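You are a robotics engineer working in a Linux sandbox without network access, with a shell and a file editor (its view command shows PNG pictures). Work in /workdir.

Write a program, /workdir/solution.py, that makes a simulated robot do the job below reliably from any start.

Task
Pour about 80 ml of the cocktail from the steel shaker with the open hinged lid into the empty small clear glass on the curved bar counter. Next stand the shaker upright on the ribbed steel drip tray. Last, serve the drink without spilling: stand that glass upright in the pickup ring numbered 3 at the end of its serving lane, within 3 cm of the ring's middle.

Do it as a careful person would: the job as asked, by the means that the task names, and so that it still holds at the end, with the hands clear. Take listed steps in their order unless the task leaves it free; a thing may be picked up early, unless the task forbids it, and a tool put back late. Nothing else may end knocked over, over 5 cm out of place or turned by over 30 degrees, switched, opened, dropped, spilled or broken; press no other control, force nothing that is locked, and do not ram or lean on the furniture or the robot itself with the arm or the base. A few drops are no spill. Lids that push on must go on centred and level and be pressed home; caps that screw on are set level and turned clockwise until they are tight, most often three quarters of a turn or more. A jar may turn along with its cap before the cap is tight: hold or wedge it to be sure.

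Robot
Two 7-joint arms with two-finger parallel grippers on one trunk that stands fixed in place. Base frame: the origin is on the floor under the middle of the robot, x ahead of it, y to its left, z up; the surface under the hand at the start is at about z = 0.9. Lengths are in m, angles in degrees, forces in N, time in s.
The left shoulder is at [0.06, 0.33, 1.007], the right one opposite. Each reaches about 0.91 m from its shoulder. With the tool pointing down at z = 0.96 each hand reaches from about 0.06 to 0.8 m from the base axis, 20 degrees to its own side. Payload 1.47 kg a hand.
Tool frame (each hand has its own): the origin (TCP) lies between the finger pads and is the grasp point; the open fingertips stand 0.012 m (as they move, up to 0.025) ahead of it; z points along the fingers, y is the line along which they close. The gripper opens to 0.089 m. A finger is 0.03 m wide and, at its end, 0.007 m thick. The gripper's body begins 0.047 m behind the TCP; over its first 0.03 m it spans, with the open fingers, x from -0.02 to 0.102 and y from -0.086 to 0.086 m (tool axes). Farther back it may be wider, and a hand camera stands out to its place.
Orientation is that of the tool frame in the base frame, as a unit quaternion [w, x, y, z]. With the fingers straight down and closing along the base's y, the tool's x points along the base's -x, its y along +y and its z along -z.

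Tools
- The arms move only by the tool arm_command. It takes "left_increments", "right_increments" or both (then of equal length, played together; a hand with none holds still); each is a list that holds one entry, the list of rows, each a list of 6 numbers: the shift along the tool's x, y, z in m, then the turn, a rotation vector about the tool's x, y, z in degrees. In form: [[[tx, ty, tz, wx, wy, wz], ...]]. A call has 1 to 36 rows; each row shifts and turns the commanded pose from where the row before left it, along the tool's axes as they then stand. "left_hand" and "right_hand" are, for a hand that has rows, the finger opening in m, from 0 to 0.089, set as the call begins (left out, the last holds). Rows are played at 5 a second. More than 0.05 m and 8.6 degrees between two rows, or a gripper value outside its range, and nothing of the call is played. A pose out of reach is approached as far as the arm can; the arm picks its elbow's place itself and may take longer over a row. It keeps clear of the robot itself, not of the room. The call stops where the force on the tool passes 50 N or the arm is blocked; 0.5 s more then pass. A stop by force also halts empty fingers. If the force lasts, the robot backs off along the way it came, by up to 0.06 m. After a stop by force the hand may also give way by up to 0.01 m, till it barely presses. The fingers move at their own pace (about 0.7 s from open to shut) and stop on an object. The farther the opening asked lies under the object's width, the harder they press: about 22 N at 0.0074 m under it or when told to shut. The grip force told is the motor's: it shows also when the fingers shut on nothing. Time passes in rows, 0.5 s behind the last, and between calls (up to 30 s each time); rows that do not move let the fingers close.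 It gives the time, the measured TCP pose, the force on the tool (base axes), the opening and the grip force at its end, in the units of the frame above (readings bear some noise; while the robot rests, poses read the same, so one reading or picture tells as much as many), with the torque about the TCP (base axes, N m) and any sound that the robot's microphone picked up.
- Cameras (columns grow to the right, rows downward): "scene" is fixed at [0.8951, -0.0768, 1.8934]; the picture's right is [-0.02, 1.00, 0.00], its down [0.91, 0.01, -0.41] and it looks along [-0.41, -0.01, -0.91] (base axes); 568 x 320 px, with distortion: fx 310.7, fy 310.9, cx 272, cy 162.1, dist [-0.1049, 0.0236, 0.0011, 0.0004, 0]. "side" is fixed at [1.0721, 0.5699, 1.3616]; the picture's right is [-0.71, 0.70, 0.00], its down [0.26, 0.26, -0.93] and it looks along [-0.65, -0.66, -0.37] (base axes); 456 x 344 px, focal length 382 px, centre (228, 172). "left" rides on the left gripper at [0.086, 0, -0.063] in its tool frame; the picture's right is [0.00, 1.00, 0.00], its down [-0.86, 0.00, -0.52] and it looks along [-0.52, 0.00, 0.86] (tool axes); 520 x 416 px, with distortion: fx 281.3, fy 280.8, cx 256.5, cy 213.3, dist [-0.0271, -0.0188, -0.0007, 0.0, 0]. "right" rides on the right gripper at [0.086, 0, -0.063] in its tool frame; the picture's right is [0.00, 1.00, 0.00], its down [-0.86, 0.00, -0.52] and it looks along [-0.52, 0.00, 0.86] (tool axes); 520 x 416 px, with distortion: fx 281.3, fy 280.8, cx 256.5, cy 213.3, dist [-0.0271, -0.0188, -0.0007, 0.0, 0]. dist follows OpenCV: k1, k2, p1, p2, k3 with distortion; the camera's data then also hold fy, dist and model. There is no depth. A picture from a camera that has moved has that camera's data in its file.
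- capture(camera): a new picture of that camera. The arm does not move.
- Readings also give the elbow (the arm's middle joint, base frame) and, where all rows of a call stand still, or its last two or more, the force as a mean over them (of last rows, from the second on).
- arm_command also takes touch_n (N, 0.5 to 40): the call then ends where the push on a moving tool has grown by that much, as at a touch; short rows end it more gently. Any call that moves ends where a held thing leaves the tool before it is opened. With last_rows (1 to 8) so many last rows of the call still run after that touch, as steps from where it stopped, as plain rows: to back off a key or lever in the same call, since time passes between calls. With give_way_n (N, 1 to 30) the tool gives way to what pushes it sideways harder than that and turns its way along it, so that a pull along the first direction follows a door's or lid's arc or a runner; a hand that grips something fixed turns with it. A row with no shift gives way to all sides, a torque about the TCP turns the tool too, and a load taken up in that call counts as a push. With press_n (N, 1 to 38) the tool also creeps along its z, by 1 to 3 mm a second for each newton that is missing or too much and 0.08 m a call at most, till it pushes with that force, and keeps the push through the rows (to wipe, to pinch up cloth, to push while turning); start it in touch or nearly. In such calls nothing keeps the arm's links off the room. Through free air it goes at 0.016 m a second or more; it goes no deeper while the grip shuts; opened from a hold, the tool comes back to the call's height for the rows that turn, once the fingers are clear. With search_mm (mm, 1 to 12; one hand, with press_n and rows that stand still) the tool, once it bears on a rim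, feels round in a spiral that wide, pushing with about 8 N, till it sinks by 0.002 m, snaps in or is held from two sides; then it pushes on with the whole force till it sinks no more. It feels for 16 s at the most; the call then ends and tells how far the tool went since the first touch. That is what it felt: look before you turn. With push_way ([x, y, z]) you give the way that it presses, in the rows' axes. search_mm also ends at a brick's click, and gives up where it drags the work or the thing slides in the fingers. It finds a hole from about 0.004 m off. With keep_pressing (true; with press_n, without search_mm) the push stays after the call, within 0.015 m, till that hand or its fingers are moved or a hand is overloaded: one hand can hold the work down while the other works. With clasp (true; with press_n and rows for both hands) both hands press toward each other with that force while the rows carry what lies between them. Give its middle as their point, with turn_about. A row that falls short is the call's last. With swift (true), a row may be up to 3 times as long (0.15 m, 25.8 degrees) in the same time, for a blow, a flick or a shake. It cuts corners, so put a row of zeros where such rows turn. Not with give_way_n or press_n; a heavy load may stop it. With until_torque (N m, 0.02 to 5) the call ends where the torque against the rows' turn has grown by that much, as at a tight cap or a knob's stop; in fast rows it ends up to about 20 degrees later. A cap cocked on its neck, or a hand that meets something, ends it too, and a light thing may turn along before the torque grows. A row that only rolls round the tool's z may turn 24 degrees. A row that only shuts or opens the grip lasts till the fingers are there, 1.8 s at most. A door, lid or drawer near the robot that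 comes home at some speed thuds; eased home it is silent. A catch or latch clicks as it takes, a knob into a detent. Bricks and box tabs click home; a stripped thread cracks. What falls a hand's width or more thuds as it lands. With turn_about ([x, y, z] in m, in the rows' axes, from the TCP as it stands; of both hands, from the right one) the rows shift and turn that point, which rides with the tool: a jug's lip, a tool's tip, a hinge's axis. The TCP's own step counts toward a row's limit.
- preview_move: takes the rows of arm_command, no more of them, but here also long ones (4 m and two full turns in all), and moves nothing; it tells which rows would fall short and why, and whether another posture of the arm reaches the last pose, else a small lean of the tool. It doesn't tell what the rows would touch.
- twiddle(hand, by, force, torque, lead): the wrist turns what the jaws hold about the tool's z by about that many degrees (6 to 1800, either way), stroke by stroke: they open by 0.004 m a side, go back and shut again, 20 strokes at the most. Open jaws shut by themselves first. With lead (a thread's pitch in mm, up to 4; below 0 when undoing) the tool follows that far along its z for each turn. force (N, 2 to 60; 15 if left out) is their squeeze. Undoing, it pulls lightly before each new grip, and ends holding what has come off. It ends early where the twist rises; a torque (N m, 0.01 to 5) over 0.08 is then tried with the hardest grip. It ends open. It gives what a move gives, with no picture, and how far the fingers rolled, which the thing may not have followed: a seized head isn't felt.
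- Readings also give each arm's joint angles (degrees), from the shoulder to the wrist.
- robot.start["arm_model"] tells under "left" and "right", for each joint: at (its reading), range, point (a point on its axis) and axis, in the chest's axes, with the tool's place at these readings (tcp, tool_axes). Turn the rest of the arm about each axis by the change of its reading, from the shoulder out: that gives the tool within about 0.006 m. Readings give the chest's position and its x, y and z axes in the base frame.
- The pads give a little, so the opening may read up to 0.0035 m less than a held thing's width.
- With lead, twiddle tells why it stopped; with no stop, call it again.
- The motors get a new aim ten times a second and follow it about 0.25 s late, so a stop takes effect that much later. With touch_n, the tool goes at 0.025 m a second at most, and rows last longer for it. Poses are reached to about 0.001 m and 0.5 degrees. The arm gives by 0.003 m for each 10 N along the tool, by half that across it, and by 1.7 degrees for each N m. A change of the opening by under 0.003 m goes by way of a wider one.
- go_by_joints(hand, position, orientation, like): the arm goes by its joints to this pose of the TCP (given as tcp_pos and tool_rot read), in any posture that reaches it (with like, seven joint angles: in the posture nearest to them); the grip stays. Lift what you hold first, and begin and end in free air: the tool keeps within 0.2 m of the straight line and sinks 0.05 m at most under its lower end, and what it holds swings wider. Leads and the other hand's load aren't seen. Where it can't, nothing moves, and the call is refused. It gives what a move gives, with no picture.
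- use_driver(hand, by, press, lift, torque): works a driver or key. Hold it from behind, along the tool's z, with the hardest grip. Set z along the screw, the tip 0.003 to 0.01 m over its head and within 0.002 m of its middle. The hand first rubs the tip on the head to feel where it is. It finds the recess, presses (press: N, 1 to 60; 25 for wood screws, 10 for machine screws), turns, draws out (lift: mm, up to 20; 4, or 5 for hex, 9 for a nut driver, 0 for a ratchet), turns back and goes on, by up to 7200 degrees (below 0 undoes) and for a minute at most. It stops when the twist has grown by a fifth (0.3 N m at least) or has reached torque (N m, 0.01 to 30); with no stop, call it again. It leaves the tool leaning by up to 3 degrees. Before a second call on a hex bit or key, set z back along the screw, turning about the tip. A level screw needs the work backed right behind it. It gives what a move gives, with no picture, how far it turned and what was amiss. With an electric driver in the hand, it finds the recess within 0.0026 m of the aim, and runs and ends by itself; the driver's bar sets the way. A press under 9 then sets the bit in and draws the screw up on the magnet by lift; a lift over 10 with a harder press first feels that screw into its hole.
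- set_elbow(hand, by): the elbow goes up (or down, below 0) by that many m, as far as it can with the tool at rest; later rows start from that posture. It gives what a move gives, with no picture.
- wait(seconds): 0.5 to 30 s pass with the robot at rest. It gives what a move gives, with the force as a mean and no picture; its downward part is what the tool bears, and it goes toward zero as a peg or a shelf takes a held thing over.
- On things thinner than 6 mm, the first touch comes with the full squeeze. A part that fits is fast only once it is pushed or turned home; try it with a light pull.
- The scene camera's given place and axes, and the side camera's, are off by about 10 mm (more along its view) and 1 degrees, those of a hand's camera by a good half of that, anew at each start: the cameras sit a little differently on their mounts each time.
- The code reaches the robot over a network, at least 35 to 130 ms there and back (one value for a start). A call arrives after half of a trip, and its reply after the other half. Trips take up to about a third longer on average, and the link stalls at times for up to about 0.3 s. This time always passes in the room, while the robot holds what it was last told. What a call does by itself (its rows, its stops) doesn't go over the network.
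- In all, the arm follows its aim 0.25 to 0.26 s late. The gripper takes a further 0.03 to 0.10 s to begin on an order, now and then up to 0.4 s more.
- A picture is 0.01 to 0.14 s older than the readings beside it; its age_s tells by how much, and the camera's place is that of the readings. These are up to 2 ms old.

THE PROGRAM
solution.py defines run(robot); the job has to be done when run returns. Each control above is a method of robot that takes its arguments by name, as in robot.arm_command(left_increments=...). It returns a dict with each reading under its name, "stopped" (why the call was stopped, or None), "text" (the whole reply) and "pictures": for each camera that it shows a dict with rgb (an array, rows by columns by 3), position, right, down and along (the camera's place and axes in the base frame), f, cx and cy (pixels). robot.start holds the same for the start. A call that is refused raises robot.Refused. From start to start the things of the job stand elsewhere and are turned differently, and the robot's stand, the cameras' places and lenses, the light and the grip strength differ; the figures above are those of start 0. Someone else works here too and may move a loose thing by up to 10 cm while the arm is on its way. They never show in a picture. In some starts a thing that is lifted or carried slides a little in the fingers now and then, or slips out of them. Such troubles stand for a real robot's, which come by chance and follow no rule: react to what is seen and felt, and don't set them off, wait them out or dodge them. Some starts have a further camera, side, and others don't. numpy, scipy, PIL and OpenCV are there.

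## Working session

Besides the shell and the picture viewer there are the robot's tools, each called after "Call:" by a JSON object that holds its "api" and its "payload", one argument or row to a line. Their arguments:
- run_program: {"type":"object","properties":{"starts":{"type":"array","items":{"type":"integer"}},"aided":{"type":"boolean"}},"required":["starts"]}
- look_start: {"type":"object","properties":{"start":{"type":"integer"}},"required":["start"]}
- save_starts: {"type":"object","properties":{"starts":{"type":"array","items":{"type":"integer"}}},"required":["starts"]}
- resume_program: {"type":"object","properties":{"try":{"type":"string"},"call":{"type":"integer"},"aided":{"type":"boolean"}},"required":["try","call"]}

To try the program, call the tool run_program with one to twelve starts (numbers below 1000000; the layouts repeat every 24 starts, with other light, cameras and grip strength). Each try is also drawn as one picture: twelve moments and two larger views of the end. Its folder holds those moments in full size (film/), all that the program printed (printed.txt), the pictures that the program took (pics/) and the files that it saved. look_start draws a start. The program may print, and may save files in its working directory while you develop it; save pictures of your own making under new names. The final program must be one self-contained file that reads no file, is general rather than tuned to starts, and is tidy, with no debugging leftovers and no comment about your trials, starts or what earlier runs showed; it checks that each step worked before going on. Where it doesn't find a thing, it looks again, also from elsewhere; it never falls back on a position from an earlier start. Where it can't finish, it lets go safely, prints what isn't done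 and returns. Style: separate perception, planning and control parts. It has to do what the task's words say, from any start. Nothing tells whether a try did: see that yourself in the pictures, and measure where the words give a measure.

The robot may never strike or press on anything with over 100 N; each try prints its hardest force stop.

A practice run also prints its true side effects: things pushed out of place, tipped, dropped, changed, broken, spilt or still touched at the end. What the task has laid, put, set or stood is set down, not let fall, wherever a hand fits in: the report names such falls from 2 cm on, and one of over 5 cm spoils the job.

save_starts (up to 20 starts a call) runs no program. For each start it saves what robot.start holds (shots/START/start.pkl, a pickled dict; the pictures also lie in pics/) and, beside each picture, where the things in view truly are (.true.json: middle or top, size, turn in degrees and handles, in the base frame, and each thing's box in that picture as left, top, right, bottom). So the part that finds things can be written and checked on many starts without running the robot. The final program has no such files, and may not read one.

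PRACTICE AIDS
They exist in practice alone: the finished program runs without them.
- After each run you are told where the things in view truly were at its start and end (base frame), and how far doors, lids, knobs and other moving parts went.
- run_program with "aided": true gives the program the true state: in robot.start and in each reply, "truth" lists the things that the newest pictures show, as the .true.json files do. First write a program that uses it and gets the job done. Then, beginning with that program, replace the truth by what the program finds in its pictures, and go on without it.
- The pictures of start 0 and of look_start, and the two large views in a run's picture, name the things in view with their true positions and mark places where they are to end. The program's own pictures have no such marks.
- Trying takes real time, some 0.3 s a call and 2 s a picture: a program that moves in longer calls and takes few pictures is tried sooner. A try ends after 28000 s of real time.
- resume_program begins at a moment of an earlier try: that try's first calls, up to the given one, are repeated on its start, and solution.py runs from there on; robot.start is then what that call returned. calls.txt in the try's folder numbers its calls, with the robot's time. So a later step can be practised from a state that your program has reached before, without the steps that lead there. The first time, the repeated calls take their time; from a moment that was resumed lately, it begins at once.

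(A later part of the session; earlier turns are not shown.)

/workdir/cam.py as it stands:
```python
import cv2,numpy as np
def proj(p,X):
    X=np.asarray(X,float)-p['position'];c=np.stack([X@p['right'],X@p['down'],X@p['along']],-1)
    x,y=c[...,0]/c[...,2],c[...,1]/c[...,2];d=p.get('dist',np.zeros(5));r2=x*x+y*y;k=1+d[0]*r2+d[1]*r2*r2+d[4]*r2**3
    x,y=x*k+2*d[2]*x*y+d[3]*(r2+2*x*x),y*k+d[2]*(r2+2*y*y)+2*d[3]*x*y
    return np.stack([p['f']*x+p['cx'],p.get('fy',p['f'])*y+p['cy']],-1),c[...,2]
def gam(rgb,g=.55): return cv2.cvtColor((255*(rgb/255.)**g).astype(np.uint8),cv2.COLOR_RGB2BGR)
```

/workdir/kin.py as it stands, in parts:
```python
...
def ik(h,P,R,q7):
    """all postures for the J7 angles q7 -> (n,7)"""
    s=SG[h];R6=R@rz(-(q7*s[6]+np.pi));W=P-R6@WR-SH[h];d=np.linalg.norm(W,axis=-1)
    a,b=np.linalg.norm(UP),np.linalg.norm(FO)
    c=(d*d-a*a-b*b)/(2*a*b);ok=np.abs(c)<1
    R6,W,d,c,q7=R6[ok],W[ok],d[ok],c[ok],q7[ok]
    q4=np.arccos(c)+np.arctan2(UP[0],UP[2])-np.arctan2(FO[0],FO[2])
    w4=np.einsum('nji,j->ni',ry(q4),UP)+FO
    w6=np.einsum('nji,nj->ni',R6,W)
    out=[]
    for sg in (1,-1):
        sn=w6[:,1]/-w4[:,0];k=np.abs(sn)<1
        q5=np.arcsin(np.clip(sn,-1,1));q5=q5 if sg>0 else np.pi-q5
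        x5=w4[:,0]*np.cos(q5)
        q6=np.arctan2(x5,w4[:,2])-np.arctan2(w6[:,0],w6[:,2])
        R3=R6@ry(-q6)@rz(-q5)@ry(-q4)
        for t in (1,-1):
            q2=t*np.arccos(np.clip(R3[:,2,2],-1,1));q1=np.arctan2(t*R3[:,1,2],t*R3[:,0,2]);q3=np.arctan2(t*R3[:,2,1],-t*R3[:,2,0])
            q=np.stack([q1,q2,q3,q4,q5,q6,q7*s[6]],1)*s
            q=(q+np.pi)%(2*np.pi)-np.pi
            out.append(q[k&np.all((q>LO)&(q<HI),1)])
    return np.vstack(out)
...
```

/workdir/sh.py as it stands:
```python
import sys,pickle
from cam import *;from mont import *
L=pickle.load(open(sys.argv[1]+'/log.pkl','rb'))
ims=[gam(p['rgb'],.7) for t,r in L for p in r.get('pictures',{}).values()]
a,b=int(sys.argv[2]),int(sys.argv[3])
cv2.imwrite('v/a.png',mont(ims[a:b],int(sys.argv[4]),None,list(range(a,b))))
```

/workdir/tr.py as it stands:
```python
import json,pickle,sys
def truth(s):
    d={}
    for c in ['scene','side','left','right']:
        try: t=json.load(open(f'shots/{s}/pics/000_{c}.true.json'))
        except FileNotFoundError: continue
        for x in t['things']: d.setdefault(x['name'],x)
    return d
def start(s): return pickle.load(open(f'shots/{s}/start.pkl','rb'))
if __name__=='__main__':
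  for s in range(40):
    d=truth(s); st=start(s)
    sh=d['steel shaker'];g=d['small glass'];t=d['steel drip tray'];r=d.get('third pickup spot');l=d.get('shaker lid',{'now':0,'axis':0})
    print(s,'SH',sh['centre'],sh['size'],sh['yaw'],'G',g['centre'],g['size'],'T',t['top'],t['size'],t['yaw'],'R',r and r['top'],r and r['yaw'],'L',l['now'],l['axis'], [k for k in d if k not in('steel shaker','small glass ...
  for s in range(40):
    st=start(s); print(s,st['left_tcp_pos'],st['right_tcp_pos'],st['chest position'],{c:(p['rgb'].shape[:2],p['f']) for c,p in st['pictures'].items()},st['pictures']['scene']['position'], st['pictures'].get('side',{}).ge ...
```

```bash
cd /workdir; cut -c1-200 runs/008_start16/printed.txt; python3 sh.py runs/008_start16 0 13 5; python3 -c "
import cv2;i=cv2.imread('v/a.png');cv2.imwrite('v/a.png',cv2.resize(i,None,fx=.7,fy=.7,interpolation=cv2.INTER_AREA))"
```

```text
pred [  2. -35.  -5. 147. -11.  -7.   8.]
6.5  l [0.5368, 0.3366, 1.2298] q [  1 -36  -4 147 -10  -6   7] Ez 1.276 Wz 1.221 F [-0.2, -1.4, 0.3] M [-0.04, -0.02, -0.02] g 0.0888 0.0  []
8.6 elbow -0.04 l [0.5368, 0.3368, 1.2295] q [ 44 -47 -39 137 -92  20  68] Ez 1.236 Wz 1.265 F [-0.4, -0.3, -0.1] M [0.01, 0.01, -0.01] g 0.0888 0.2  []
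9.7 elbow -0.04 l [0.5369, 0.3365, 1.2291] q [ 60 -58 -44 138 -98  35  66] Ez 1.194 Wz 1.263 F [-0.6, 0.4, 0.1] M [0.03, -0.03, -0.01] g 0.0888 0.1  []
11.1 elbow 0.20 l [0.5366, 0.3368, 1.2293] q [ 21 -37 -27 138 -79   3  64] Ez 1.269 Wz 1.261 F [-0.4, 0.1, -0.6] M [0.01, 0.03, 0.02] g 0.0888 0.0  []
like [  3. -35. -11. 145. -37.  -6.  30.]
12.7 joints l [0.5379, 0.3372, 1.2297] q [  3 -35 -10 145 -34  -6  27] Ez 1.277 Wz 1.229 F [-0.1, 0.1, -0.2] M [-0.02, -0.01, -0.01] g 0.0888 0.0  []
like [ 15. -35. -23. 139. -73.  -0.  60.]
14.2 joints l [0.5382, 0.3373, 1.2307] q [ 15 -35 -23 139 -72  -1  59] Ez 1.274 Wz 1.256 F [0.9, 0.8, 0.7] M [-0.02, 0.0, 0.01] g 0.0888 0.0  []
like [  2. -35.  -8. 146. -26.  -7.  20.]
15.8 joints l [0.5379, 0.3371, 1.2304] q [  3 -35  -7 147 -17  -6  13] Ez 1.276 Wz 1.222 F [0.6, -0.3, -0.2] M [0.02, 0.04, -0.02] g 0.0888 0.0  []
like [  1. -35.   3. 146.  23.  -7. -20.]
17.4 joints l [0.538, 0.3377, 1.2307] q [  1 -35   3 146  23  -7 -20] Ez 1.277 Wz 1.224 F [1.2, 0.3, -0.3] M [0.0, -0.03, -0.01] g 0.0888 0.1  []
like [  1. -35.  -2. 147.  -1.  -7.   0.]
18.6 joints l [0.5382, 0.3373, 1.2298] q [  1 -35   0 147  11  -7 -10] Ez 1.277 Wz 1.220 F [0.0, 0.5, 0.6] M [0.0, 0.0, 0.03] g 0.0888 0.1  []
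empty [-0.05, 0.0, 0.03]
41.2  l [0.5329, 0.339, 0.9988] q [ 14   0 -16 165  -3 -60   1] Ez 1.300 Wz 0.990 F [-0.7, -1.0, 0.1] M [0.02, -0.02, 0.03] g 0.0888 0.1  []
45.1  l [0.614, 0.3348, 1.0019] q [ 13  10 -15 149  -3 -54   4] Ez 1.286 Wz 0.993 F [-0.8, -0.2, 0.0] M [0.03, 0.02, 0.0] g 0.0888 0.0  []
46.8 grip l [0.614, 0.3351, 1.0027] q [ 13  10 -16 149  -4 -54   4] Ez 1.286 Wz 0.994 F [-0.1, 1.6, 2.6] M [-0.05, 0.0, 0.03] g 0.0801 27.8  []
48.6  l [0.6151, 0.3373, 1.0481] q [ 14   2 -15 149  -2 -45   2] Ez 1.298 Wz 1.039 F [0.1, 0.4, -2.6] M [-0.01, 0.09, -0.03] g 0.0801 27.8  []
{'name': 'steel shaker', 'centre': [0.62, 0.337, 1.028], 'size': [0.086, 0.084, 0.165], 'yaw': -59.0, 'tilt': 0, 'foot_top_z': [0.945, 1.111]}
full [0.02, -0.05, -3.53]
pred [ -7.  28.  44.  96.  71.   2. -93.]
85.5  r [0.7123, 0.0033, 1.06] q [ -8  29  46  96  70   1 -93] Ez 1.247 Wz 1.167 F [-0.3, 1.0, -0.2] M [0.01, -0.02, -0.04] g 0.0889 0.1  []
90.1  l [0.8359, 0.2755, 1.0504] q [  8  36  -7  96  -9 -27  12] Ez 1.213 Wz 1.043 F [-0.2, -0.2, -3.2] M [-0.05, 0.03, 0.02] g 0.0793 26.4  []
94.7  l [0.835, 0.2485, 1.0244] q [ 47  58 -55  95  14 -31 -26] Ez 1.137 Wz 0.994 F [0.0, -0.6, -3.3] M [-0.09, 0.04, -0.01] g 0.0793 26.0  []
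60 [0.03, 0.0, -3.51]
118.3  l [0.8353, 0.2504, 1.0288] q [ 49  60 -58  95  14 -31 -29] Ez 1.130 Wz 0.995 F [-0.4, 0.0, -3.0] M [-0.06, 0.02, -0.01] g 0.0793 26.4  []
66 [-0.03, -0.03, -3.56] [0.04, 0.03, -3.51] {'name': 'steel shaker', 'centre': [0.842, 0.268, 1.021], 'size': [0.086, 0.084, 0.165], 'yaw': -35.0, 'tilt': 66, 'foot_top_z': [0.933, 1.108]} 115.5
151.5  l [0.8332, 0.2499, 1.0302] q [ 50  62 -61  96  16 -31 -31] Ez 1.121 Wz 0.993 F [0.5, 0.2, -1.7] M [-0.09, 0.1, -0.02] g 0.0793 25.9  []
70 [-0.05, 0.06, -3.51] [0.03, 0.03, -3.55] {'name': 'steel shaker', 'centre': [0.84, 0.268, 1.023], 'size': [0.086, 0.084, 0.165], 'yaw': -29.0, 'tilt': 71, 'foot_top_z': [0.94, 1.106]} 115.2
183.9  l [0.8349, 0.248, 1.0294] q [ 50  63 -62  95  16 -31 -32] Ez 1.117 Wz 0.992 F [0.2, -0.6, -4.0] M [-0.1, 0.07, -0.03] g 0.0793 26.7  []
72 [-0.05, -0.04, -3.6] [-0.07, 0.02, -3.54] {'name': 'steel shaker', 'centre': [0.842, 0.267, 1.023], 'size': [0.086, 0.084, 0.165], 'yaw': -28.0, 'tilt': 73, 'foot_top_z': [0.942, 1.105]} 114.8
216.4  l [0.8344, 0.2471, 1.0305] q [ 51  64 -63  95  16 -31 -33] Ez 1.113 Wz 0.991 F [-0.2, 0.0, -3.8] M [-0.07, 0.06, 0.0] g 0.0793 25.9  []
74 [-0.03, -0.05, -3.53] [0.02, 0.02, -3.52] {'name': 'steel shaker', 'centre': [0.842, 0.267, 1.025], 'size': [0.086, 0.084, 0.165], 'yaw': -25.0, 'tilt': 74, 'foot_top_z': [0.946, 1.104]} 114.4
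248.9  l [0.8343, 0.2459, 1.0312] q [ 52  66 -65  95  17 -30 -34] Ez 1.108 Wz 0.992 F [-0.9, -0.4, -2.9] M [-0.05, 0.02, 0.01] g 0.0793 26.7  []
76 [0.0, -0.07, -3.48] [-0.02, -0.03, -3.51] {'name': 'steel shaker', 'centre': [0.841, 0.265, 1.027], 'size': [0.086, 0.084, 0.165], 'yaw': -22.0, 'tilt': 77, 'foot_top_z': [0.95, 1.104]} 113.9
281.3  l [0.8347, 0.2451, 1.0349] q [ 52  66 -66  95  17 -31 -35] Ez 1.105 Wz 0.992 F [1.1, -0.2, -4.3] M [-0.05, 0.04, -0.02] g 0.0793 26.1  []
78 [-0.08, -0.04, -3.2] [0.0, -0.04, -3.11] {'name': 'steel shaker', 'centre': [0.842, 0.265, 1.031], 'size': [0.086, 0.084, 0.165], 'yaw': -20.0, 'tilt': 78, 'foot_top_z': [0.957, 1.106]} 113.4
313.8  l [0.8341, 0.2449, 1.0378] q [ 53  67 -67  95  17 -31 -36] Ez 1.104 Wz 0.995 F [-0.4, -0.4, -3.6] M [-0.04, 0.06, 0.02] g 0.0793 26.6  []
80 [0.03, 0.04, -2.9] [-0.04, -0.03, -2.77] {'name': 'steel shaker', 'centre': [0.841, 0.265, 1.035], 'size': [0.086, 0.084, 0.165], 'yaw': -17.0, 'tilt': 81, 'foot_top_z': [0.963, 1.107]} 113.0
351.4  l [0.8368, 0.2734, 1.05] q [  8  36  -9  96 -10 -27  12] Ez 1.212 Wz 1.043 F [0.1, 0.4, -2.2] M [-0.04, 0.03, 0.02] g 0.0782 23.8  []
after [0.04, 0.08, -2.79]
```

View /workdir/v/a.png

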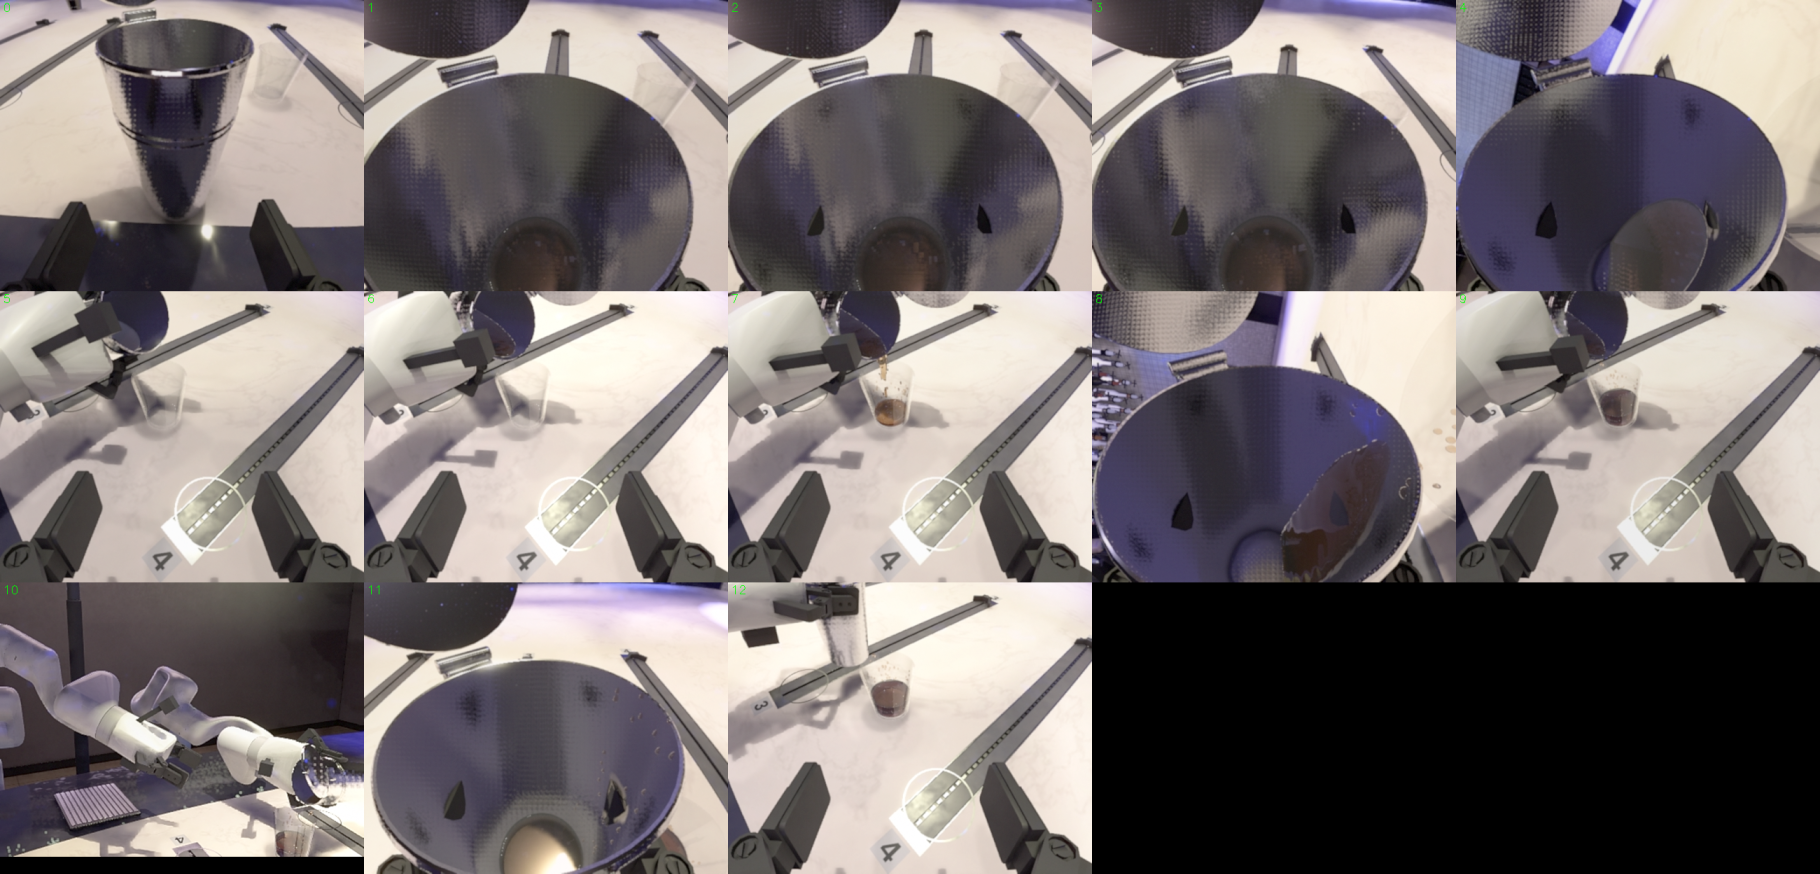

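```bash
cd /workdir
cat > k6.py <<'E'
import numpy as np,pickle
from scipy.spatial.transform import Rotation as Rot
def cap(t,head=0):
    t=np.radians(t);z=np.linspace(.004,.165,400);r=np.minimum(.031+.065*z,.040)
    x0=np.clip((r[-1]-((.165-z)*np.cos(t)+head)/np.sin(t))/r,-1,1)
    return 1e6*np.trapezoid(r*r*(np.arccos(x0)-x0*np.sqrt(1-x0*x0)),z)
for t in range(66,90,2): print(t,[round(cap(t,h)) for h in (0,.001,.002,.003)])
L=pickle.load(open('runs/008_start16/log.pkl','rb'))
for t,r in L:
    if 'left_mean force' in r:
        q=r['left_tool_rot'];R=Rot.from_quat([q[1],q[2],q[3],q[0]]).as_matrix();a=R@[np.cos(np.radians(15)),0,-np.sin(np.radians(15))]
        T={x['name']:x for x in r['truth']};s=T['steel shaker']
        print(r['time_s'],round(np.degrees(np.arccos(a[2])),2),s['tilt'],r['left_mean force'][2],(R.T@(np.array(s['centre'])-r['left_tcp_pos'])).round(4), (R.T@(np.array(T['shaker lid']['pivot'])-r['left_tcp_pos'])).round(4))
E
python3 k6.py
```

```text
66 [276, 286, 296, 306]
68 [244, 255, 265, 276]
70 [212, 222, 233, 243]
72 [179, 190, 200, 210]
74 [148, 158, 168, 178]
76 [118, 127, 136, 146]
78 [89, 98, 107, 116]
80 [63, 71, 79, 88]
82 [40, 47, 54, 62]
84 [20, 26, 32, 39]
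86 [5, 9, 14, 20]
88 [0, 1, 3, 7]
39.1 0.31 0 0.03 [-2.187e-01  1.000e-04  1.399e-01] [-0.126  -0.0247  0.158 ]
46.8 0.3 0 1.4 [-0.0177  0.0002  0.01  ] [ 0.0749 -0.0245  0.0273]
79.2 0.15 0 -3.53 [-0.0184  0.0001  0.0094] [ 0.0753 -0.0246  0.0268]
115.2 59.87 61 -3.51 [-0.0183  0.0001  0.0105] [ 0.0749 -0.0265  0.0276]
128.8 65.89 66 -3.56 [-0.0178 -0.0006  0.0101] [ 0.0744 -0.0264  0.0278]
149.3 65.89 66 -3.51 [-0.0178 -0.0006  0.0101] [ 0.0744 -0.0264  0.0278]
162.1 70.23 71 -3.51 [-0.018   0.0002  0.01  ] [ 0.0746 -0.0265  0.0279]
182.6 70.23 71 -3.55 [-0.018   0.0002  0.01  ] [ 0.0746 -0.0265  0.0279]
194.5 72.05 73 -3.6 [-0.0185  0.      0.0104] [ 0.0745 -0.0271  0.0285]
215.0 72.05 73 -3.54 [-0.0185  0.      0.0104] [ 0.0745 -0.0271  0.0285]
227.0 73.85 74 -3.53 [-0.0178  0.0001  0.0104] [ 0.0743 -0.0264  0.0279]
247.5 73.85 74 -3.52 [-0.0187 -0.0002  0.0105] [ 0.0743 -0.0264  0.0279]
259.4 76.07 77 -3.48 [-0.0179 -0.0003  0.0103] [ 0.0746 -0.0269  0.0279]
280.0 76.07 77 -3.51 [-0.0179 -0.0003  0.0103] [ 0.0746 -0.0269  0.0279]
291.9 77.81 78 -3.2 [-0.0186 -0.0001  0.0106] [ 0.0744 -0.0265  0.0284]
312.4 77.81 78 -3.11 [-0.0186 -0.0001  0.0106] [ 0.0744 -0.0265  0.0284]
324.3 80.16 81 -2.9 [-0.0185 -0.0006  0.0103] [ 0.0738 -0.0275  0.0281]
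344.9 80.16 81 -2.77 [-0.0185 -0.0006  0.0103] [ 0.0738 -0.0275  0.0281]
382.0 0.27 4 -2.79 [-0.0194  0.0008  0.0102] [ 0.0717 -0.0314  0.0295]
```

```bash
mkdir -p /workdir/src; cd /workdir
cat > src/a_head.py <<'E'
"""Pour a drink from the shaker, put the shaker on the drip tray, serve the glass in ring 3.

The parts: the things' shapes, arm kinematics, perception, planning, control and the job.
Lengths are in m and angles in degrees, except joint angles (radians). A pose is a 4 x 4
matrix in the base frame; a thing's own frame stands at the middle of its foot.
"""
from dataclasses import dataclass, field, replace

import cv2
import numpy as np
from scipy import ndimage, optimize
from scipy.spatial.transform import Rotation

# ======================================================================================
# The job and the shapes of its things
# ======================================================================================

DRINK_ML = 80.0
RING_NUMBER = 3
COUNTER_Z = 0.9
TRAY_HEIGHT = 0.011
TRAY_SIZE = (0.19, 0.16)        # along and across its ribs
RING_RADIUS = 0.045
HINGE = (0.048, 0.168)          # the lid's hinge: out from the shaker's axis, up from its foot
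LID_RADIUS = 0.043
LID_LEAN = 25.0                 # the open lid leans outward by this much
UP = np.array([0.0, 0.0, 1.0])


@dataclass(frozen=True)
class Vessel:
    """A tapered cup, and how it is held: from the side, with the hand's camera on top."""
    name: str
    height: float
    foot_radius: float
    rim_radius: float
    grip_height: float
    grip_pitch: float
    grip_short: float           # the TCP stops this far short of the axis
    grip_width: float


SHAKER = Vessel("shaker", 0.165, 0.032, 0.042, 0.100, 15.0, 0.006, 0.079)
GLASS = Vessel("glass", 0.085, 0.029, 0.038, 0.060, 30.0, 0.004, 0.073)


class Trouble(Exception):
    """A step did not work out."""


def heading(azimuth):
    a = np.radians(azimuth)
    return np.array([np.cos(a), np.sin(a), 0.0])


def azimuth_of(vector):
    return float(np.degrees(np.arctan2(vector[1], vector[0])))


def wrapped(angle):
    return (angle + 180.0) % 360.0 - 180.0


def distance(a, b):
    """Distance along the counter."""
    return float(np.hypot(a[0] - b[0], a[1] - b[1]))


def make_pose(position, rotation=np.eye(3)):
    pose = np.eye(4)
    pose[:3, :3], pose[:3, 3] = rotation, position
    return pose


def shifted(pose, offset):
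    return make_pose(pose[:3, 3] + offset, pose[:3, :3])


def standing(place, turn=0.0, z=COUNTER_Z):
    """The pose of an upright thing. A shaker's x axis points to its hinge."""
    return make_pose([place[0], place[1], z], about_z(np.radians(turn)))


def transform(pose, points):
    return np.asarray(points) @ pose[..., :3, :3].swapaxes(-1, -2) + pose[..., None, :3, 3]


def about_z(a):
    c, s, o = np.cos(a), np.sin(a), np.zeros_like(a)
    return np.stack([c, -s, o, s, c, o, o, o, o + 1], -1).reshape(np.shape(a) + (3, 3))


def about_y(a):
    c, s, o = np.cos(a), np.sin(a), np.zeros_like(a)
    return np.stack([c, o, s, o, o + 1, o, -s, o, c], -1).reshape(np.shape(a) + (3, 3))


def lid_frame():
    """The open lid in the shaker's frame: origin at its middle, x away from the hinge, z across."""
    rotation = about_y(np.radians(LID_LEAN - 90.0))
    return make_pose(np.array([HINGE[0], 0.0, HINGE[1]]) + 0.049 * rotation[:, 0], rotation)


LID = lid_frame()


E
cat > src/b_kin.py <<'E'
# ======================================================================================
# Kinematics
# ======================================================================================

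UPPER_ARM = np.array([0.0525, 0.0, 0.293])
FOREARM = np.array([-0.0775, 0.0, 0.3425])
WRIST_TO_TCP = np.array([-0.076, 0.0, 0.247])
# Joint ranges, narrowed where the arm would be stretched out or folded onto itself.
JOINT_LOW = np.radians([-175, -116, -175, 26, -175, -93, -175])
JOINT_HIGH = np.radians([175, 118, 175, 172, 175, 178, 175])
# Balls (x, y, z, radius) that cover the left arm, link by link; the right arm is its mirror image.
LINK_BALLS = {
    "upper": [(0, 0, .10, .06), (0, 0, .19, .055)],
    "fore": [(0, -.055, 0, .052), (0, .055, 0, .052), (-.06, 0, 0, .052), (-.0775, 0, .06, .046),
             (-.0775, 0, .12, .046), (-.0775, 0, .175, .046)],
    "strap": [(0, .04, -.125, .038), (0, .07, -.065, .036)],
    "wrist": [(0, -.008, 0, .041), (0, .03, 0, .041), (0, .068, 0, .041), (-.038, 0, .015, .043),
              (-.076, 0, 0, .043), (-.076, 0, .045, .041), (-.076, 0, .09, .041)],
    "tool": [(0, .018, -.125, .039), (0, -.018, -.125, .039), (-.038, 0, -.105, .024),
             (.06, 0, -.093, .012), (.086, 0, -.063, .018),
             (0, .028, -.085, .033), (0, -.028, -.085, .033), (0, .068, -.055, .022),
             (0, -.068, -.055, .022), (0, .06, -.025, .018), (0, -.06, -.025, .018),
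             (0, .05, 0, .016), (0, -.05, 0, .016)],
}
BALL_RADII = np.array([ball[3] for balls in LINK_BALLS.values() for ball in balls])
JAW_BALLS = 8                   # the last ones: palm and fingers
HAND_BALLS = len(LINK_BALLS["wrist"]) + len(LINK_BALLS["tool"])


def tool_axes(yaw, pitch):
    """The tool points along yaw, pitched down, with its camera on top."""
    ahead, p = heading(yaw), np.radians(pitch)
    x, z = ahead * np.sin(p) + UP * np.cos(p), ahead * np.cos(p) - UP * np.sin(p)
    return np.stack([x, np.cross(z, x), z], 1)


def turn_between(a, b):
    """Rotation vector, in a's axes, that leads from pose a to pose b."""
    relative = a[..., :3, :3].swapaxes(-1, -2) @ b[..., :3, :3]
    return Rotation.from_matrix(relative.reshape(-1, 3, 3)).as_rotvec().reshape(relative.shape[:-1])


def blend(a, b, share):
    """Poses part of the way from a to b; share has the shape of the result's leading axes."""
    turn = turn_between(a, b) * share[..., None]
    pose = np.broadcast_to(a, share.shape + (4, 4)).copy()
    step = Rotation.from_rotvec(turn.reshape(-1, 3)).as_matrix().reshape(share.shape + (3, 3))
    pose[..., :3, :3] = a[..., :3, :3] @ step
    pose[..., :3, 3] += (b[..., :3, 3] - a[..., :3, 3]) * share[..., None]
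    return pose


def span(a, b, shift, turn):
    """How many steps of at most this shift and turn it takes from pose a to pose b."""
    return np.maximum(np.linalg.norm(b[..., :3, 3] - a[..., :3, 3], axis=-1) / shift,
                      np.degrees(np.linalg.norm(turn_between(a, b), axis=-1)) / turn)


class Arm:
    """One arm's geometry. Postures may be stacked along leading axes."""

    def __init__(self, name, side):
        self.name, self.side = name, side
        self.shoulder = np.array([0.06, 0.33 * side, 1.007])
        self.sense = np.array([-side, 1, -side, 1, -side, 1, -side], float)

    def links(self, q):
        """Each link's axes and origin."""
        q = np.asarray(q) * self.sense
        swing = about_z(q[..., 0])
        upper = swing @ about_y(q[..., 1]) @ about_z(q[..., 2])
        fore = upper @ about_y(q[..., 3])
        strap = fore @ about_z(q[..., 4])
        wrist = strap @ about_y(q[..., 5])
        elbow = self.shoulder + upper @ UPPER_ARM
        centre = elbow + fore @ FOREARM
        shoulder = np.broadcast_to(self.shoulder, elbow.shape)
        return {"swing": (swing, shoulder), "upper": (upper, shoulder), "fore": (fore, elbow),
                "strap": (strap, centre), "wrist": (wrist, centre),
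                "tool": (wrist @ about_z(q[..., 6] + np.pi), centre + wrist @ WRIST_TO_TCP)}

    def pose(self, q):
        pose = np.zeros(np.shape(q)[:-1] + (4, 4))
        pose[..., :3, :3], pose[..., :3, 3] = self.links(q)["tool"]
        pose[..., 3, 3] = 1.0
        return pose

    def balls(self, q):
        links, mirror = self.links(q), [1, self.side, 1]
        return np.concatenate(
            [links[name][1][..., None, :] + (np.array(balls)[:, :3] * mirror) @ links[name][0].swapaxes(-1, -2)
             for name, balls in LINK_BALLS.items()], -2)

    def follow(self, q, poses):
        """Postures and misses along poses (n, steps, 4, 4), by least joint motion, as the robot goes."""
        postures, misses = [], []
        for k in range(poses.shape[1]):
            for _ in range(2):
                links = self.links(q)
                axes, tcp = links["tool"]
                error = np.hstack([poses[:, k, :3, 3] - tcp,
                                   0.5 * np.cross(axes, poses[:, k, :3, :3], axis=1).sum(2)])
                joints = [("swing", 2), ("swing", 1), ("upper", 2), ("fore", 1), ("strap", 2),
                          ("wrist", 1), ("tool", 2)]
                turn = np.stack([links[n][0][..., i] for n, i in joints], 1) * self.sense[:, None]
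                lever = np.stack([tcp - links[n][1] for n, _ in joints], 1)
                jacobian = np.concatenate([np.cross(turn, lever), turn], 2)
                normal = jacobian.swapaxes(1, 2) @ jacobian + 2e-5 * np.eye(6)
                q = q + (jacobian @ np.linalg.solve(normal, error[..., None]))[..., 0]
            postures.append(q)
            misses.append(np.linalg.norm(error[:, :3], axis=1))
        return np.stack(postures, 1), np.stack(misses, 1)

    def postures(self, pose, rolls):
        """The unflipped postures that reach the pose with these angles of the last joint."""
        roll = np.radians(np.asarray(rolls, float)) * self.sense[6]
        wrist = pose[:3, :3] @ about_z(-roll - np.pi)
        reach = pose[:3, 3] - wrist @ WRIST_TO_TCP - self.shoulder
        a, b = np.linalg.norm(UPPER_ARM), np.linalg.norm(FOREARM)
        bend = ((reach ** 2).sum(1) - a * a - b * b) / (2 * a * b)
        q4 = (np.arccos(np.clip(bend, -1, 1)) + np.arctan2(UPPER_ARM[0], UPPER_ARM[2])
              - np.arctan2(FOREARM[0], FOREARM[2]))
        in_fore = UPPER_ARM @ about_y(q4) + FOREARM
        in_wrist = np.einsum("nji,nj->ni", wrist, reach)
        sine = -in_wrist[:, 1] / (in_fore[:, 0] + 1e-9)
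        valid = (np.abs(bend) < 1) & (np.abs(sine) < 1)
        first, found = np.arcsin(np.clip(sine, -1, 1)), []
        for q5 in (first, np.pi - first):
            q6 = (np.arctan2(in_fore[:, 0] * np.cos(q5), in_fore[:, 2])
                  - np.arctan2(in_wrist[:, 0], in_wrist[:, 2]))
            upper = wrist @ about_y(-q6) @ about_z(-q5) @ about_y(-q4)
            for lean in (1, -1):
                q = np.stack([np.arctan2(lean * upper[:, 1, 2], lean * upper[:, 0, 2]),
                              lean * np.arccos(np.clip(upper[:, 2, 2], -1, 1)),
                              np.arctan2(lean * upper[:, 2, 1], -lean * upper[:, 2, 0]),
                              q4, q5, q6, roll], 1) * self.sense
                q = np.radians(wrapped(np.degrees(q)))
                plain = np.all(np.abs(q[:, [0, 2, 4]]) < np.radians([110, 110, 125]), 1)
                found.append(q[valid & plain & np.all((q > JOINT_LOW) & (q < JOINT_HIGH), 1)])
        return np.vstack(found)


ARMS = {"left": Arm("left", 1), "right": Arm("right", -1)}


def other(arm):
    return ARMS["right" if arm.name == "left" else "left"]


E
cat > src/d_plan.py <<'E'
# ======================================================================================
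# Planning: candidate ways are played through on the arm model, and the roomiest is taken
# ======================================================================================

LEAST_MARGIN = 0.006            # a way with less room than this is not taken
GOOD_MARGIN = 0.02
AMPLE_MARGIN = 0.03
STANDOFF = 0.08                 # the open hand comes down this far before a thing
HOVER_Z = 1.23
CARRY_HEIGHT = 0.025
MOST_TILT = 88.0
# The pouring lip, by tilt: how far it stays short of the glass's middle, and its height.
LIP_TILTS = (0.0, 15.0, 30.0, 45.0, 60.0, 75.0, MOST_TILT)
LIP_SHORT = (0.075, 0.055, 0.035, 0.016, 0.014, 0.013, 0.013)
LIP_HEIGHT = (0.195, 0.187, 0.172, 0.150, 0.125, 0.110, 0.104)


@dataclass(frozen=True)
class Room:
    """What the arms have to keep clear of. A thing in a hand is None here."""
    shaker: np.ndarray = None
    glass: np.ndarray = None
    tray: np.ndarray = None
    other_arm: np.ndarray = None    # balls (x, y, z, radius) of the other arm and its load

    def without(self, vessel):
        return replace(self, **{vessel.name: None})

    def having(self, vessel, pose):
        return replace(self, **{vessel.name: pose})


@dataclass(frozen=True)
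class Route:
    """A way for one arm: its first and last posture, its legs by name, its least margin."""
    arm: Arm
    first: np.ndarray
    last: np.ndarray
    grip: np.ndarray = None         # the held thing's pose in the tool frame
    margin: float = 1.0
    cost: float = 0.0
    legs: dict = field(default_factory=dict)
    pour: "Pour" = None

    @property
    def merit(self):
        return min(self.margin, AMPLE_MARGIN) - self.cost


@dataclass(frozen=True)
class Pour:
    """Tipping the shaker sideways over a glass, about its lip."""
    glass: np.ndarray
    toward: float                   # azimuth to which it tips
    turn: float                     # azimuth of its hinge while it is upright

    def shaker_pose(self, tilt):
        ahead = heading(self.toward)
        tipping = Rotation.from_rotvec(np.cross(UP, ahead) * np.radians(tilt)).as_matrix()
        lip = (self.glass[:3, 3] - ahead * np.interp(tilt, LIP_TILTS, LIP_SHORT)
               + UP * np.interp(tilt, LIP_TILTS, LIP_HEIGHT))
        foot = lip - tipping @ (ahead * SHAKER.rim_radius + UP * SHAKER.height)
        return make_pose(foot, tipping @ about_z(np.radians(self.turn)))


def gap_to_cylinder(points, pose, radius, low, high):
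    local = (points - pose[:3, 3]) @ pose[:3, :3]
    out = np.hypot(local[..., 0], local[..., 1]) - radius
    over = np.maximum(local[..., 2] - high, low - local[..., 2])
    return np.hypot(np.maximum(out, 0), np.maximum(over, 0)) + np.minimum(np.maximum(out, over), 0)


def gap_to_vessel(points, vessel, pose):
    gap = gap_to_cylinder(points, pose, vessel.rim_radius, 0.0, vessel.height)
    if vessel is SHAKER:
        lid = pose @ LID
        gap = np.minimum(gap, gap_to_cylinder(points, lid, LID_RADIUS, -0.003, 0.003))
        for knob in transform(lid, [(-0.049, 0, 0), (0.05, 0, 0)]):
            gap = np.minimum(gap, np.linalg.norm(points - knob, axis=-1) - 0.012)
    return gap


def vessel_balls(vessel):
    """Balls (x, y, z, radius) that cover a vessel, in its own frame."""
    radii = np.linspace(vessel.foot_radius, vessel.rim_radius, 4) + 0.003
    balls = [(0, 0, z, r) for z, r in zip(np.linspace(0.015, vessel.height - 0.012, 4), radii)]
    if vessel is SHAKER:
        balls.append((*LID[:3, 3], LID_RADIUS + 0.008))
    return np.array(balls)


def body_balls(arm, q, vessel=None, grip=None):
    """Centres and radii of the balls of an arm and what it holds."""
    centres, radii = arm.balls(q), BALL_RADII
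    if vessel is not None:
        load = vessel_balls(vessel)
        centres = np.concatenate([centres, transform(arm.pose(q) @ grip, load[:, :3])], -2)
        radii = np.r_[radii, load[:, 3]]
    return centres, radii


def room_margin(arm, q, room, load=None, grip=None, near=None):
    """The least free room at each posture. near is a vessel that the jaws or the load may come to."""
    centres, radii = body_balls(arm, q, load, grip)
    own = len(BALL_RADII)
    links, hand = centres[..., :own, :], centres[..., own - HAND_BALLS:, :]
    gaps = [links[..., 2] - COUNTER_Z - radii[:own],
            np.hypot(centres[..., 0], centres[..., 1]) - 0.05 - radii,
            np.hypot(*np.moveaxis(hand[..., :2] - arm.shoulder[:2], -1, 0)) - 0.08 - radii[own - HAND_BALLS:],
            0.002 * np.degrees(np.minimum(q - JOINT_LOW, JOINT_HIGH - q))]
    if room.tray is not None:
        gaps.append(gap_to_cylinder(links, room.tray, 0.12, -TRAY_HEIGHT, 0.0) - radii[:own])
    for vessel in (SHAKER, GLASS):
        pose = getattr(room, vessel.name)
        if pose is not None:
            gap = gap_to_vessel(centres, vessel, pose) - radii
            if vessel is near:
                gap = gap[..., :own if load else own - JAW_BALLS] + 0.008
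            gaps.append(gap)
    if room.other_arm is not None:
        theirs = room.other_arm[:, :3]
        square = (centres ** 2).sum(-1)[..., None] - 2 * centres @ theirs.T + (theirs ** 2).sum(-1)
        gaps.append((np.sqrt(np.maximum(square, 0)) - room.other_arm[:, 3]).min(-1) - radii - 0.025)
    return np.min([gap.min(-1) for gap in gaps], 0)


def play_through(arm, first, keys, room, **load):
    """Follow key poses (n, keys, 4, 4) from the postures; gives the last postures and the margins."""
    keys = np.concatenate([arm.pose(first)[:, None], keys], 1)
    poses = []
    for a, b in zip(keys.swapaxes(0, 1)[:-1], keys.swapaxes(0, 1)[1:]):
        steps = max(1, int(np.ceil(span(a, b, 0.025, 6.0).max())))
        poses.append(blend(a[:, None], b[:, None], np.tile(np.arange(1, steps + 1) / steps, (len(a), 1))))
    q, miss = arm.follow(first, np.concatenate(poses, 1))
    jump = np.degrees(np.abs(np.diff(np.concatenate([first[:, None], q], 1), axis=1)).max(2))
    margin = np.minimum(room_margin(arm, q, room, **load), np.minimum(0.003 * (25 - jump), 0.06 - 10 * miss))
    return q[:, -1], margin.min(1)


def extend(name, options, room, load=None, near=None):
    """Lengthen routes of one arm by a leg each. options are (route, key poses); the fit ones remain."""
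    if not options:
        return []
    routes = [route for route, _ in options]
    grip = np.array([route.grip for route in routes])[:, None] if load else None
    last, margin = play_through(routes[0].arm, np.array([route.last for route in routes]),
                                np.array([keys for _, keys in options]), room, load=load, grip=grip, near=near)
    return [replace(route, last=q, margin=min(route.margin, m), legs={**route.legs, name: keys})
            for (route, keys), q, m in zip(options, last, margin) if m > LEAST_MARGIN]


def best(routes, count):
    """The best routes, without those that end much like a better one."""
    kept = []
    for route in sorted(routes, key=lambda r: -r.merit):
        if all(np.abs(route.last - k.last).max() > 0.2 or np.abs(route.grip - k.grip).max() > 0.2 for k in kept):
            kept.append(route)
            if len(kept) == count:
                break
    return kept


def grasp_pose(vessel, pose, yaw):
    return make_pose(pose[:3, 3] + UP * vessel.grip_height - heading(yaw) * vessel.grip_short,
                     tool_axes(yaw, vessel.grip_pitch))


def yaw_of(tool):
    return azimuth_of(np.cross(UP, tool[:3, 1]))


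def way_out(tool):
    """Key poses from a grasp back and up to free air."""
    back = shifted(tool, -STANDOFF * heading(yaw_of(tool)))
    return [back, shifted(back, UP * (HOVER_Z - back[2, 3]))]


def within_reach(arm, place):
    return 0.25 < distance(place, arm.shoulder) < 0.91


def plan_pick(arm, vessel, room, count=16):
    """Routes that begin in free air, in a posture of their own choice, and end at a grasp."""
    pose = getattr(room, vessel.name)
    if not within_reach(arm, pose[:3, 3]):
        return []
    outward, options = azimuth_of(pose[:3, 3] - arm.shoulder), []
    for aside in np.r_[-90:-30:10, -30:31:6, 40:91:10]:
        tool = grasp_pose(vessel, pose, outward + aside)
        for q in arm.postures(tool, np.arange(-105, 106, 15)):
            cost = 2e-5 * abs(aside) + 4e-5 * np.degrees(abs(q[2]) + 0.5 * abs(q[4]))
            if room_margin(arm, q, room, near=vessel) > LEAST_MARGIN:
                options.append((Route(arm, q, q, np.linalg.inv(tool) @ pose, cost=cost), way_out(tool)))
    backward = extend("out", options, room, near=vessel)
    return best([replace(r, first=r.last, last=r.first, legs={}) for r in backward], count)


def plan_pick_from(arm, q, vessel, room, asides=(-12, -6, 0, 6, 12)):
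    """Routes to a grasp from the posture in which the arm stands before the thing."""
    pose, now, options = getattr(room, vessel.name), arm.pose(q), []
    for aside in asides:
        tool = grasp_pose(vessel, pose, yaw_of(now) + aside)
        back = way_out(tool)[0]
        route = Route(arm, q, q, np.linalg.inv(tool) @ pose, cost=1e-4 * abs(aside))
        options.append((route, [shifted(back, UP * max(now[2, 3] - back[2, 3], 0.0)), back, tool]))
    return extend("in", options, room, near=vessel)


def carry_options(route, goal):
    """Ways to bring a held thing low over the counter to a tool pose: straight, or round a bend."""
    start = route.arm.pose(route.last)
    foot = (start @ route.grip)[2, 3]
    lifted = shifted(start, UP * max(COUNTER_Z + TRAY_HEIGHT / 2 + CARRY_HEIGHT - foot, 0.0))
    middle = blend(lifted, goal, np.array(0.5))
    across = heading(azimuth_of(goal[:3, 3] - start[:3, 3]) + 90.0)
    options = [(replace(route, cost=route.cost + 0.02 * abs(bend)), [lifted, shifted(middle, across * bend), goal, goal])
               for bend in (0.0, -0.1, 0.1, -0.2, 0.2)]
    high = [shifted(pose, UP * 0.085) for pose in (lifted, goal)]
    return options + [(replace(route, cost=route.cost + 0.012), [lifted, *high, goal])]


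def turned_for(route, place, aside):
    """The held thing's turn at a place when the hand points that far aside of straight out."""
    tool = route.arm.pose(route.last)
    yaw = azimuth_of(np.asarray(place[:2]) - route.arm.shoulder[:2]) + aside
    return yaw, azimuth_of((tool @ route.grip)[:3, 0]) + yaw - yaw_of(tool)


def asides_at(arm, place):
    reach = distance(place, arm.shoulder)
    return np.linspace(-1, 1, 5) * np.interp(reach, [0.4, 0.6, 0.8, 0.9], [75, 50, 32, 12])


def reachable(arm, tool):
    return len(arm.postures(tool, np.arange(-150, 151, 30))) > 0


def plan_place(routes, vessel, goals, room, count=4):
    """Go on from holding a thing to standing it at one of the goals (x, y, z) and leaving it."""
    options, room = [], room.without(vessel)
    for route in routes:
        for rank, goal in enumerate(goals):
            if not within_reach(route.arm, goal):
                continue
            for aside in asides_at(route.arm, goal):
                turn = turned_for(route, goal, aside)[1]
                tool = standing(goal, turn, goal[2] + CARRY_HEIGHT) @ np.linalg.inv(route.grip)
                if reachable(route.arm, tool):
                    cost = route.cost + 2e-5 * abs(aside) + 0.004 * min(rank, 1)
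                    options += carry_options(replace(route, cost=cost), tool)
    carried = best(extend("carry", options, room, load=vessel), 40)
    lowered = extend("lower", [(r, [shifted(r.legs["carry"][-1], -UP * CARRY_HEIGHT)]) for r in carried],
                     room, load=vessel)
    return best(extend("leave", [(r, way_out(r.legs["lower"][0])) for r in lowered], room), count)


def plan_pour(routes, room, count=6):
    """Go on from holding the shaker to pouring, over a side away from the lid, and back upright."""
    options, room, place = [], room.without(SHAKER), room.glass[:3, 3]
    for route in routes:
        for aside in asides_at(route.arm, place):
            yaw, turn = turned_for(route, place, aside)
            for side in (-90.0, 90.0):
                from_hinge = abs(wrapped(yaw + side - turn))
                pour = Pour(room.glass, yaw + side, turn)
                ends = [pour.shaker_pose(tilt) @ np.linalg.inv(route.grip) for tilt in (0.0, MOST_TILT)]
                if from_hinge > 80.0 and all(reachable(route.arm, tool) for tool in ends):
                    options += carry_options(replace(route, pour=pour, cost=route.cost + 2e-5 * abs(aside)), ends[0])
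    ready = best(extend("bring", options, room, load=SHAKER), 60)
    tipped = extend("tip", [(r, [r.pour.shaker_pose(t) @ np.linalg.inv(r.grip) for t in LIP_TILTS[1:]])
                            for r in ready], room, load=SHAKER, near=GLASS)
    upright = {id(r.pour): r.last for r in ready}
    return best([replace(r, last=r.legs["posture"]) for r in tipped], count)


E
python3 - <<'E'
s=open('/workdir/src/d_plan.py').read()
a=s.index('    ready = best(extend("bring"')
s=s[:a]+'''    ready = best(extend("bring", options, room, load=SHAKER), 60)
    there_and_back = LIP_TILTS[1:] + LIP_TILTS[-2::-1]
    options = [(r, [r.pour.shaker_pose(t) @ np.linalg.inv(r.grip) for t in there_and_back]) for r in ready]
    return best(extend("tip", options, room, load=SHAKER, near=GLASS), count)


def tray_goals(tray):
    """Places for the shaker on the tray: its middle and, for a short reach, a little off it."""
    return transform(tray, [(0, 0, 0), (0.025, 0.015, 0), (0.025, -0.015, 0), (-0.025, 0.015, 0), (-0.025, -0.015, 0)])


def parked(arm):
    """The posture in which an arm waits, high and out at its own side."""
    pose = make_pose([0.42, 0.62 * arm.side, 1.3], tool_axes(25.0 * arm.side, 35.0))
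    postures = arm.postures(pose, [0.0])
    return postures[np.abs(postures[:, [0, 2, 4]]).sum(1).argmin()]


def beside(room, arm, q=None, load=None, grip=None):
    """The room with this arm in it as an obstacle; parked, unless a posture is given."""
    centres, radii = body_balls(arm, parked(arm) if q is None else q, load, grip)
    return replace(room, other_arm=np.column_stack([centres.reshape(-1, 3), np.resize(radii, centres.size // 3)]))


def free_spots(room, rings, vessel):
    """Places on the open counter where a thing may stand for a while."""
    spots = []
    for x in np.arange(0.56, 0.81, 0.06):
        for y in np.arange(-0.24, 0.37, 0.06):
            spot = np.array([x, y, COUNTER_Z])
            off_tray = np.abs((spot - room.tray[:3, 3]) @ room.tray[:3, :2]) - np.array(TRAY_SIZE) / 2
            neighbour = room.shaker if vessel is GLASS else room.glass
            if (off_tray.max() > 0.08 and all(distance(spot, ring) > 0.09 for ring in rings)
                    and (neighbour is None or distance(spot, neighbour[:3, 3]) > 0.16)):
                spots.append(spot)
    return spots


@dataclass(frozen=True)
class Step:
    """One pick, with what follows until the hand is free again."""
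    vessel: Vessel
    route: Route
    goals: np.ndarray
    pours: bool = False


class Planner:
    """Chooses arms, grasps and places for what is left of the job."""

    def __init__(self, rings, ring):
        self.rings, self.ring = rings, ring
        self.picks = {}

    def pick(self, arm, vessel, room):
        key = (arm.name, vessel.name) + tuple(b"" if p is None else p.tobytes() for p in (room.shaker, room.glass))
        if key not in self.picks:
            self.picks[key] = plan_pick(arm, vessel, beside(room, other(arm)))
        return self.picks[key]

    def step(self, vessel, goals, room, pours=False):
        """The better arm's way to take a thing to one of the goals, pouring on the way or not."""
        steps, pose = [], getattr(room, vessel.name)
        for arm in sorted(ARMS.values(), key=lambda a: abs(distance(a.shoulder, goals[0]) - 0.72)):
            if not (any(within_reach(arm, goal) for goal in goals) and within_reach(arm, pose[:3, 3])):
                continue
            routes = continue_step(self.pick(arm, vessel, room), vessel, goals, beside(room, other(arm)), pours)
            steps += [Step(vessel, route, goals, pours) for route in routes[:1]]
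            if steps and steps[-1].route.margin > GOOD_MARGIN:
                break
        return max(steps, key=lambda s: s.route.merit, default=None)

    def after(self, step, room):
        return room.having(step.vessel, step.route.legs["lower"][0] @ step.route.grip)

    def best_chain(self, chains):
        """The first chain of steps with good margins, else the roomiest of the first few."""
        found = []
        for chain in chains:
            if chain:
                found.append((min(step.route.margin for step in chain), chain))
                if found[-1][0] > GOOD_MARGIN or len(found) == 4:
                    break
        return max(found, key=lambda f: f[0])[1] if found else None

    def detours(self, vessel, room, rest, centre, count):
        """Chains that first stand the thing somewhere else, near the centre, and then do the rest."""
        if not any(self.pick(arm, vessel, room) for arm in ARMS.values()):
            return
        now = getattr(room, vessel.name)[:3, 3]
        spots = [spot for spot in free_spots(room, self.rings, vessel) if distance(spot, now) > 0.04]
        for spot in sorted(spots, key=lambda s: distance(s, centre) + 0.2 * distance(s, now))[:count]:
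            step = self.step(vessel, np.array([spot]), room)
            tail = step and rest(self.after(step, room))
            yield tail and [step] + tail

    def serve_at_once(self, room):
        step = self.step(GLASS, np.array([self.ring]), room)
        return step and [step]

    def pour_at_once(self, room):
        if distance(room.glass[:3, 3], self.ring) < 0.06:
            return None
        step = self.step(SHAKER, tray_goals(room.tray), room, pours=True)
        tail = step and self.serve_at_once(self.after(step, room))
        return tail and [step] + tail

    def with_detour(self, vessel, room, at_once, count=14):
        def chains():
            yield at_once(room)
            yield from self.detours(vessel, room, at_once, (0.68, 0.04), count)
        return self.best_chain(chains())

    def pouring(self, room):
        """Steps for the whole job. The glass, and if need be the shaker, is first stood within reach."""
        return (self.with_detour(GLASS, room, self.pour_at_once)
                or self.best_chain(self.detours(
                    SHAKER, room, lambda later: self.with_detour(GLASS, later, self.pour_at_once, 4), (0.62, 0.25), 8)))

    def stowing(self, room):
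        def at_once(later):
            step = self.step(SHAKER, tray_goals(later.tray), later)
            return step and [step]
        return self.with_detour(SHAKER, room, at_once)

    def serving(self, room):
        return self.with_detour(GLASS, room, self.serve_at_once)


def continue_step(routes, vessel, goals, room, pours):
    """Go on from routes that end holding the thing, to the end of the step."""
    if pours:
        routes = plan_pour(routes, room)
    return plan_place(routes[:4], vessel, goals[:1], room) or plan_place(routes, vessel, goals, room)


E
open('/workdir/src/d_plan.py','w').write(s)
E
cat > lib.py <<'E'
import os
for _f in sorted(os.listdir('/workdir/src')):
    if _f.endswith('.py'): exec(compile(open('/workdir/src/'+_f).read(),'/workdir/src/'+_f,'exec'))
from tr import truth,start
np.set_printoptions(precision=3,suppress=True,linewidth=180)
def true_room(s):
    d=truth(s);r3=np.array(d['third pickup spot']['top'])
    return Room(standing(d['steel shaker']['centre'],d['steel shaker']['yaw']+90),standing(d['small glass']['centre']),standing(d['steel drip tray']['top'],0,.911)),r3
E
cat > p1.py <<'E'
from lib import *
import time,sys
for s in map(int,sys.argv[1:]) if sys.argv[1:] else range(24):
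    room,r3=true_room(s);t=time.time()
    ch=Planner([r3,r3+[.01,-.3,0],r3+[.06,.3,0]],r3).pouring(room)
    print(s,'%.1fs'%(time.time()-t),' | '.join(f"{st.vessel.name[0]}{'P' if st.pours else ''} {st.route.arm.name[0]} {st.goals[0][:2].round(2)} m{st.route.margin*1000:.0f} c{st.route.cost*1000:.0f} q7 {np.degrees(st.route.first[6]):.0f}" for st in ch) if ch else None,flush=True)
E
OMP_NUM_THREADS=1 python3 p1.py
```

```text
  File "<stdin>", line 3
    s=s[:a]+'''    ready = best(extend("bring", options, room, load=SHAKER), 60)
            ^
SyntaxError: unterminated triple-quoted string literal (detected at line 138)
bash: syntax error near unexpected token `'/workdir/src/d_plan.py','w''
bash: `open('/workdir/src/d_plan.py','w').write(s)'
```

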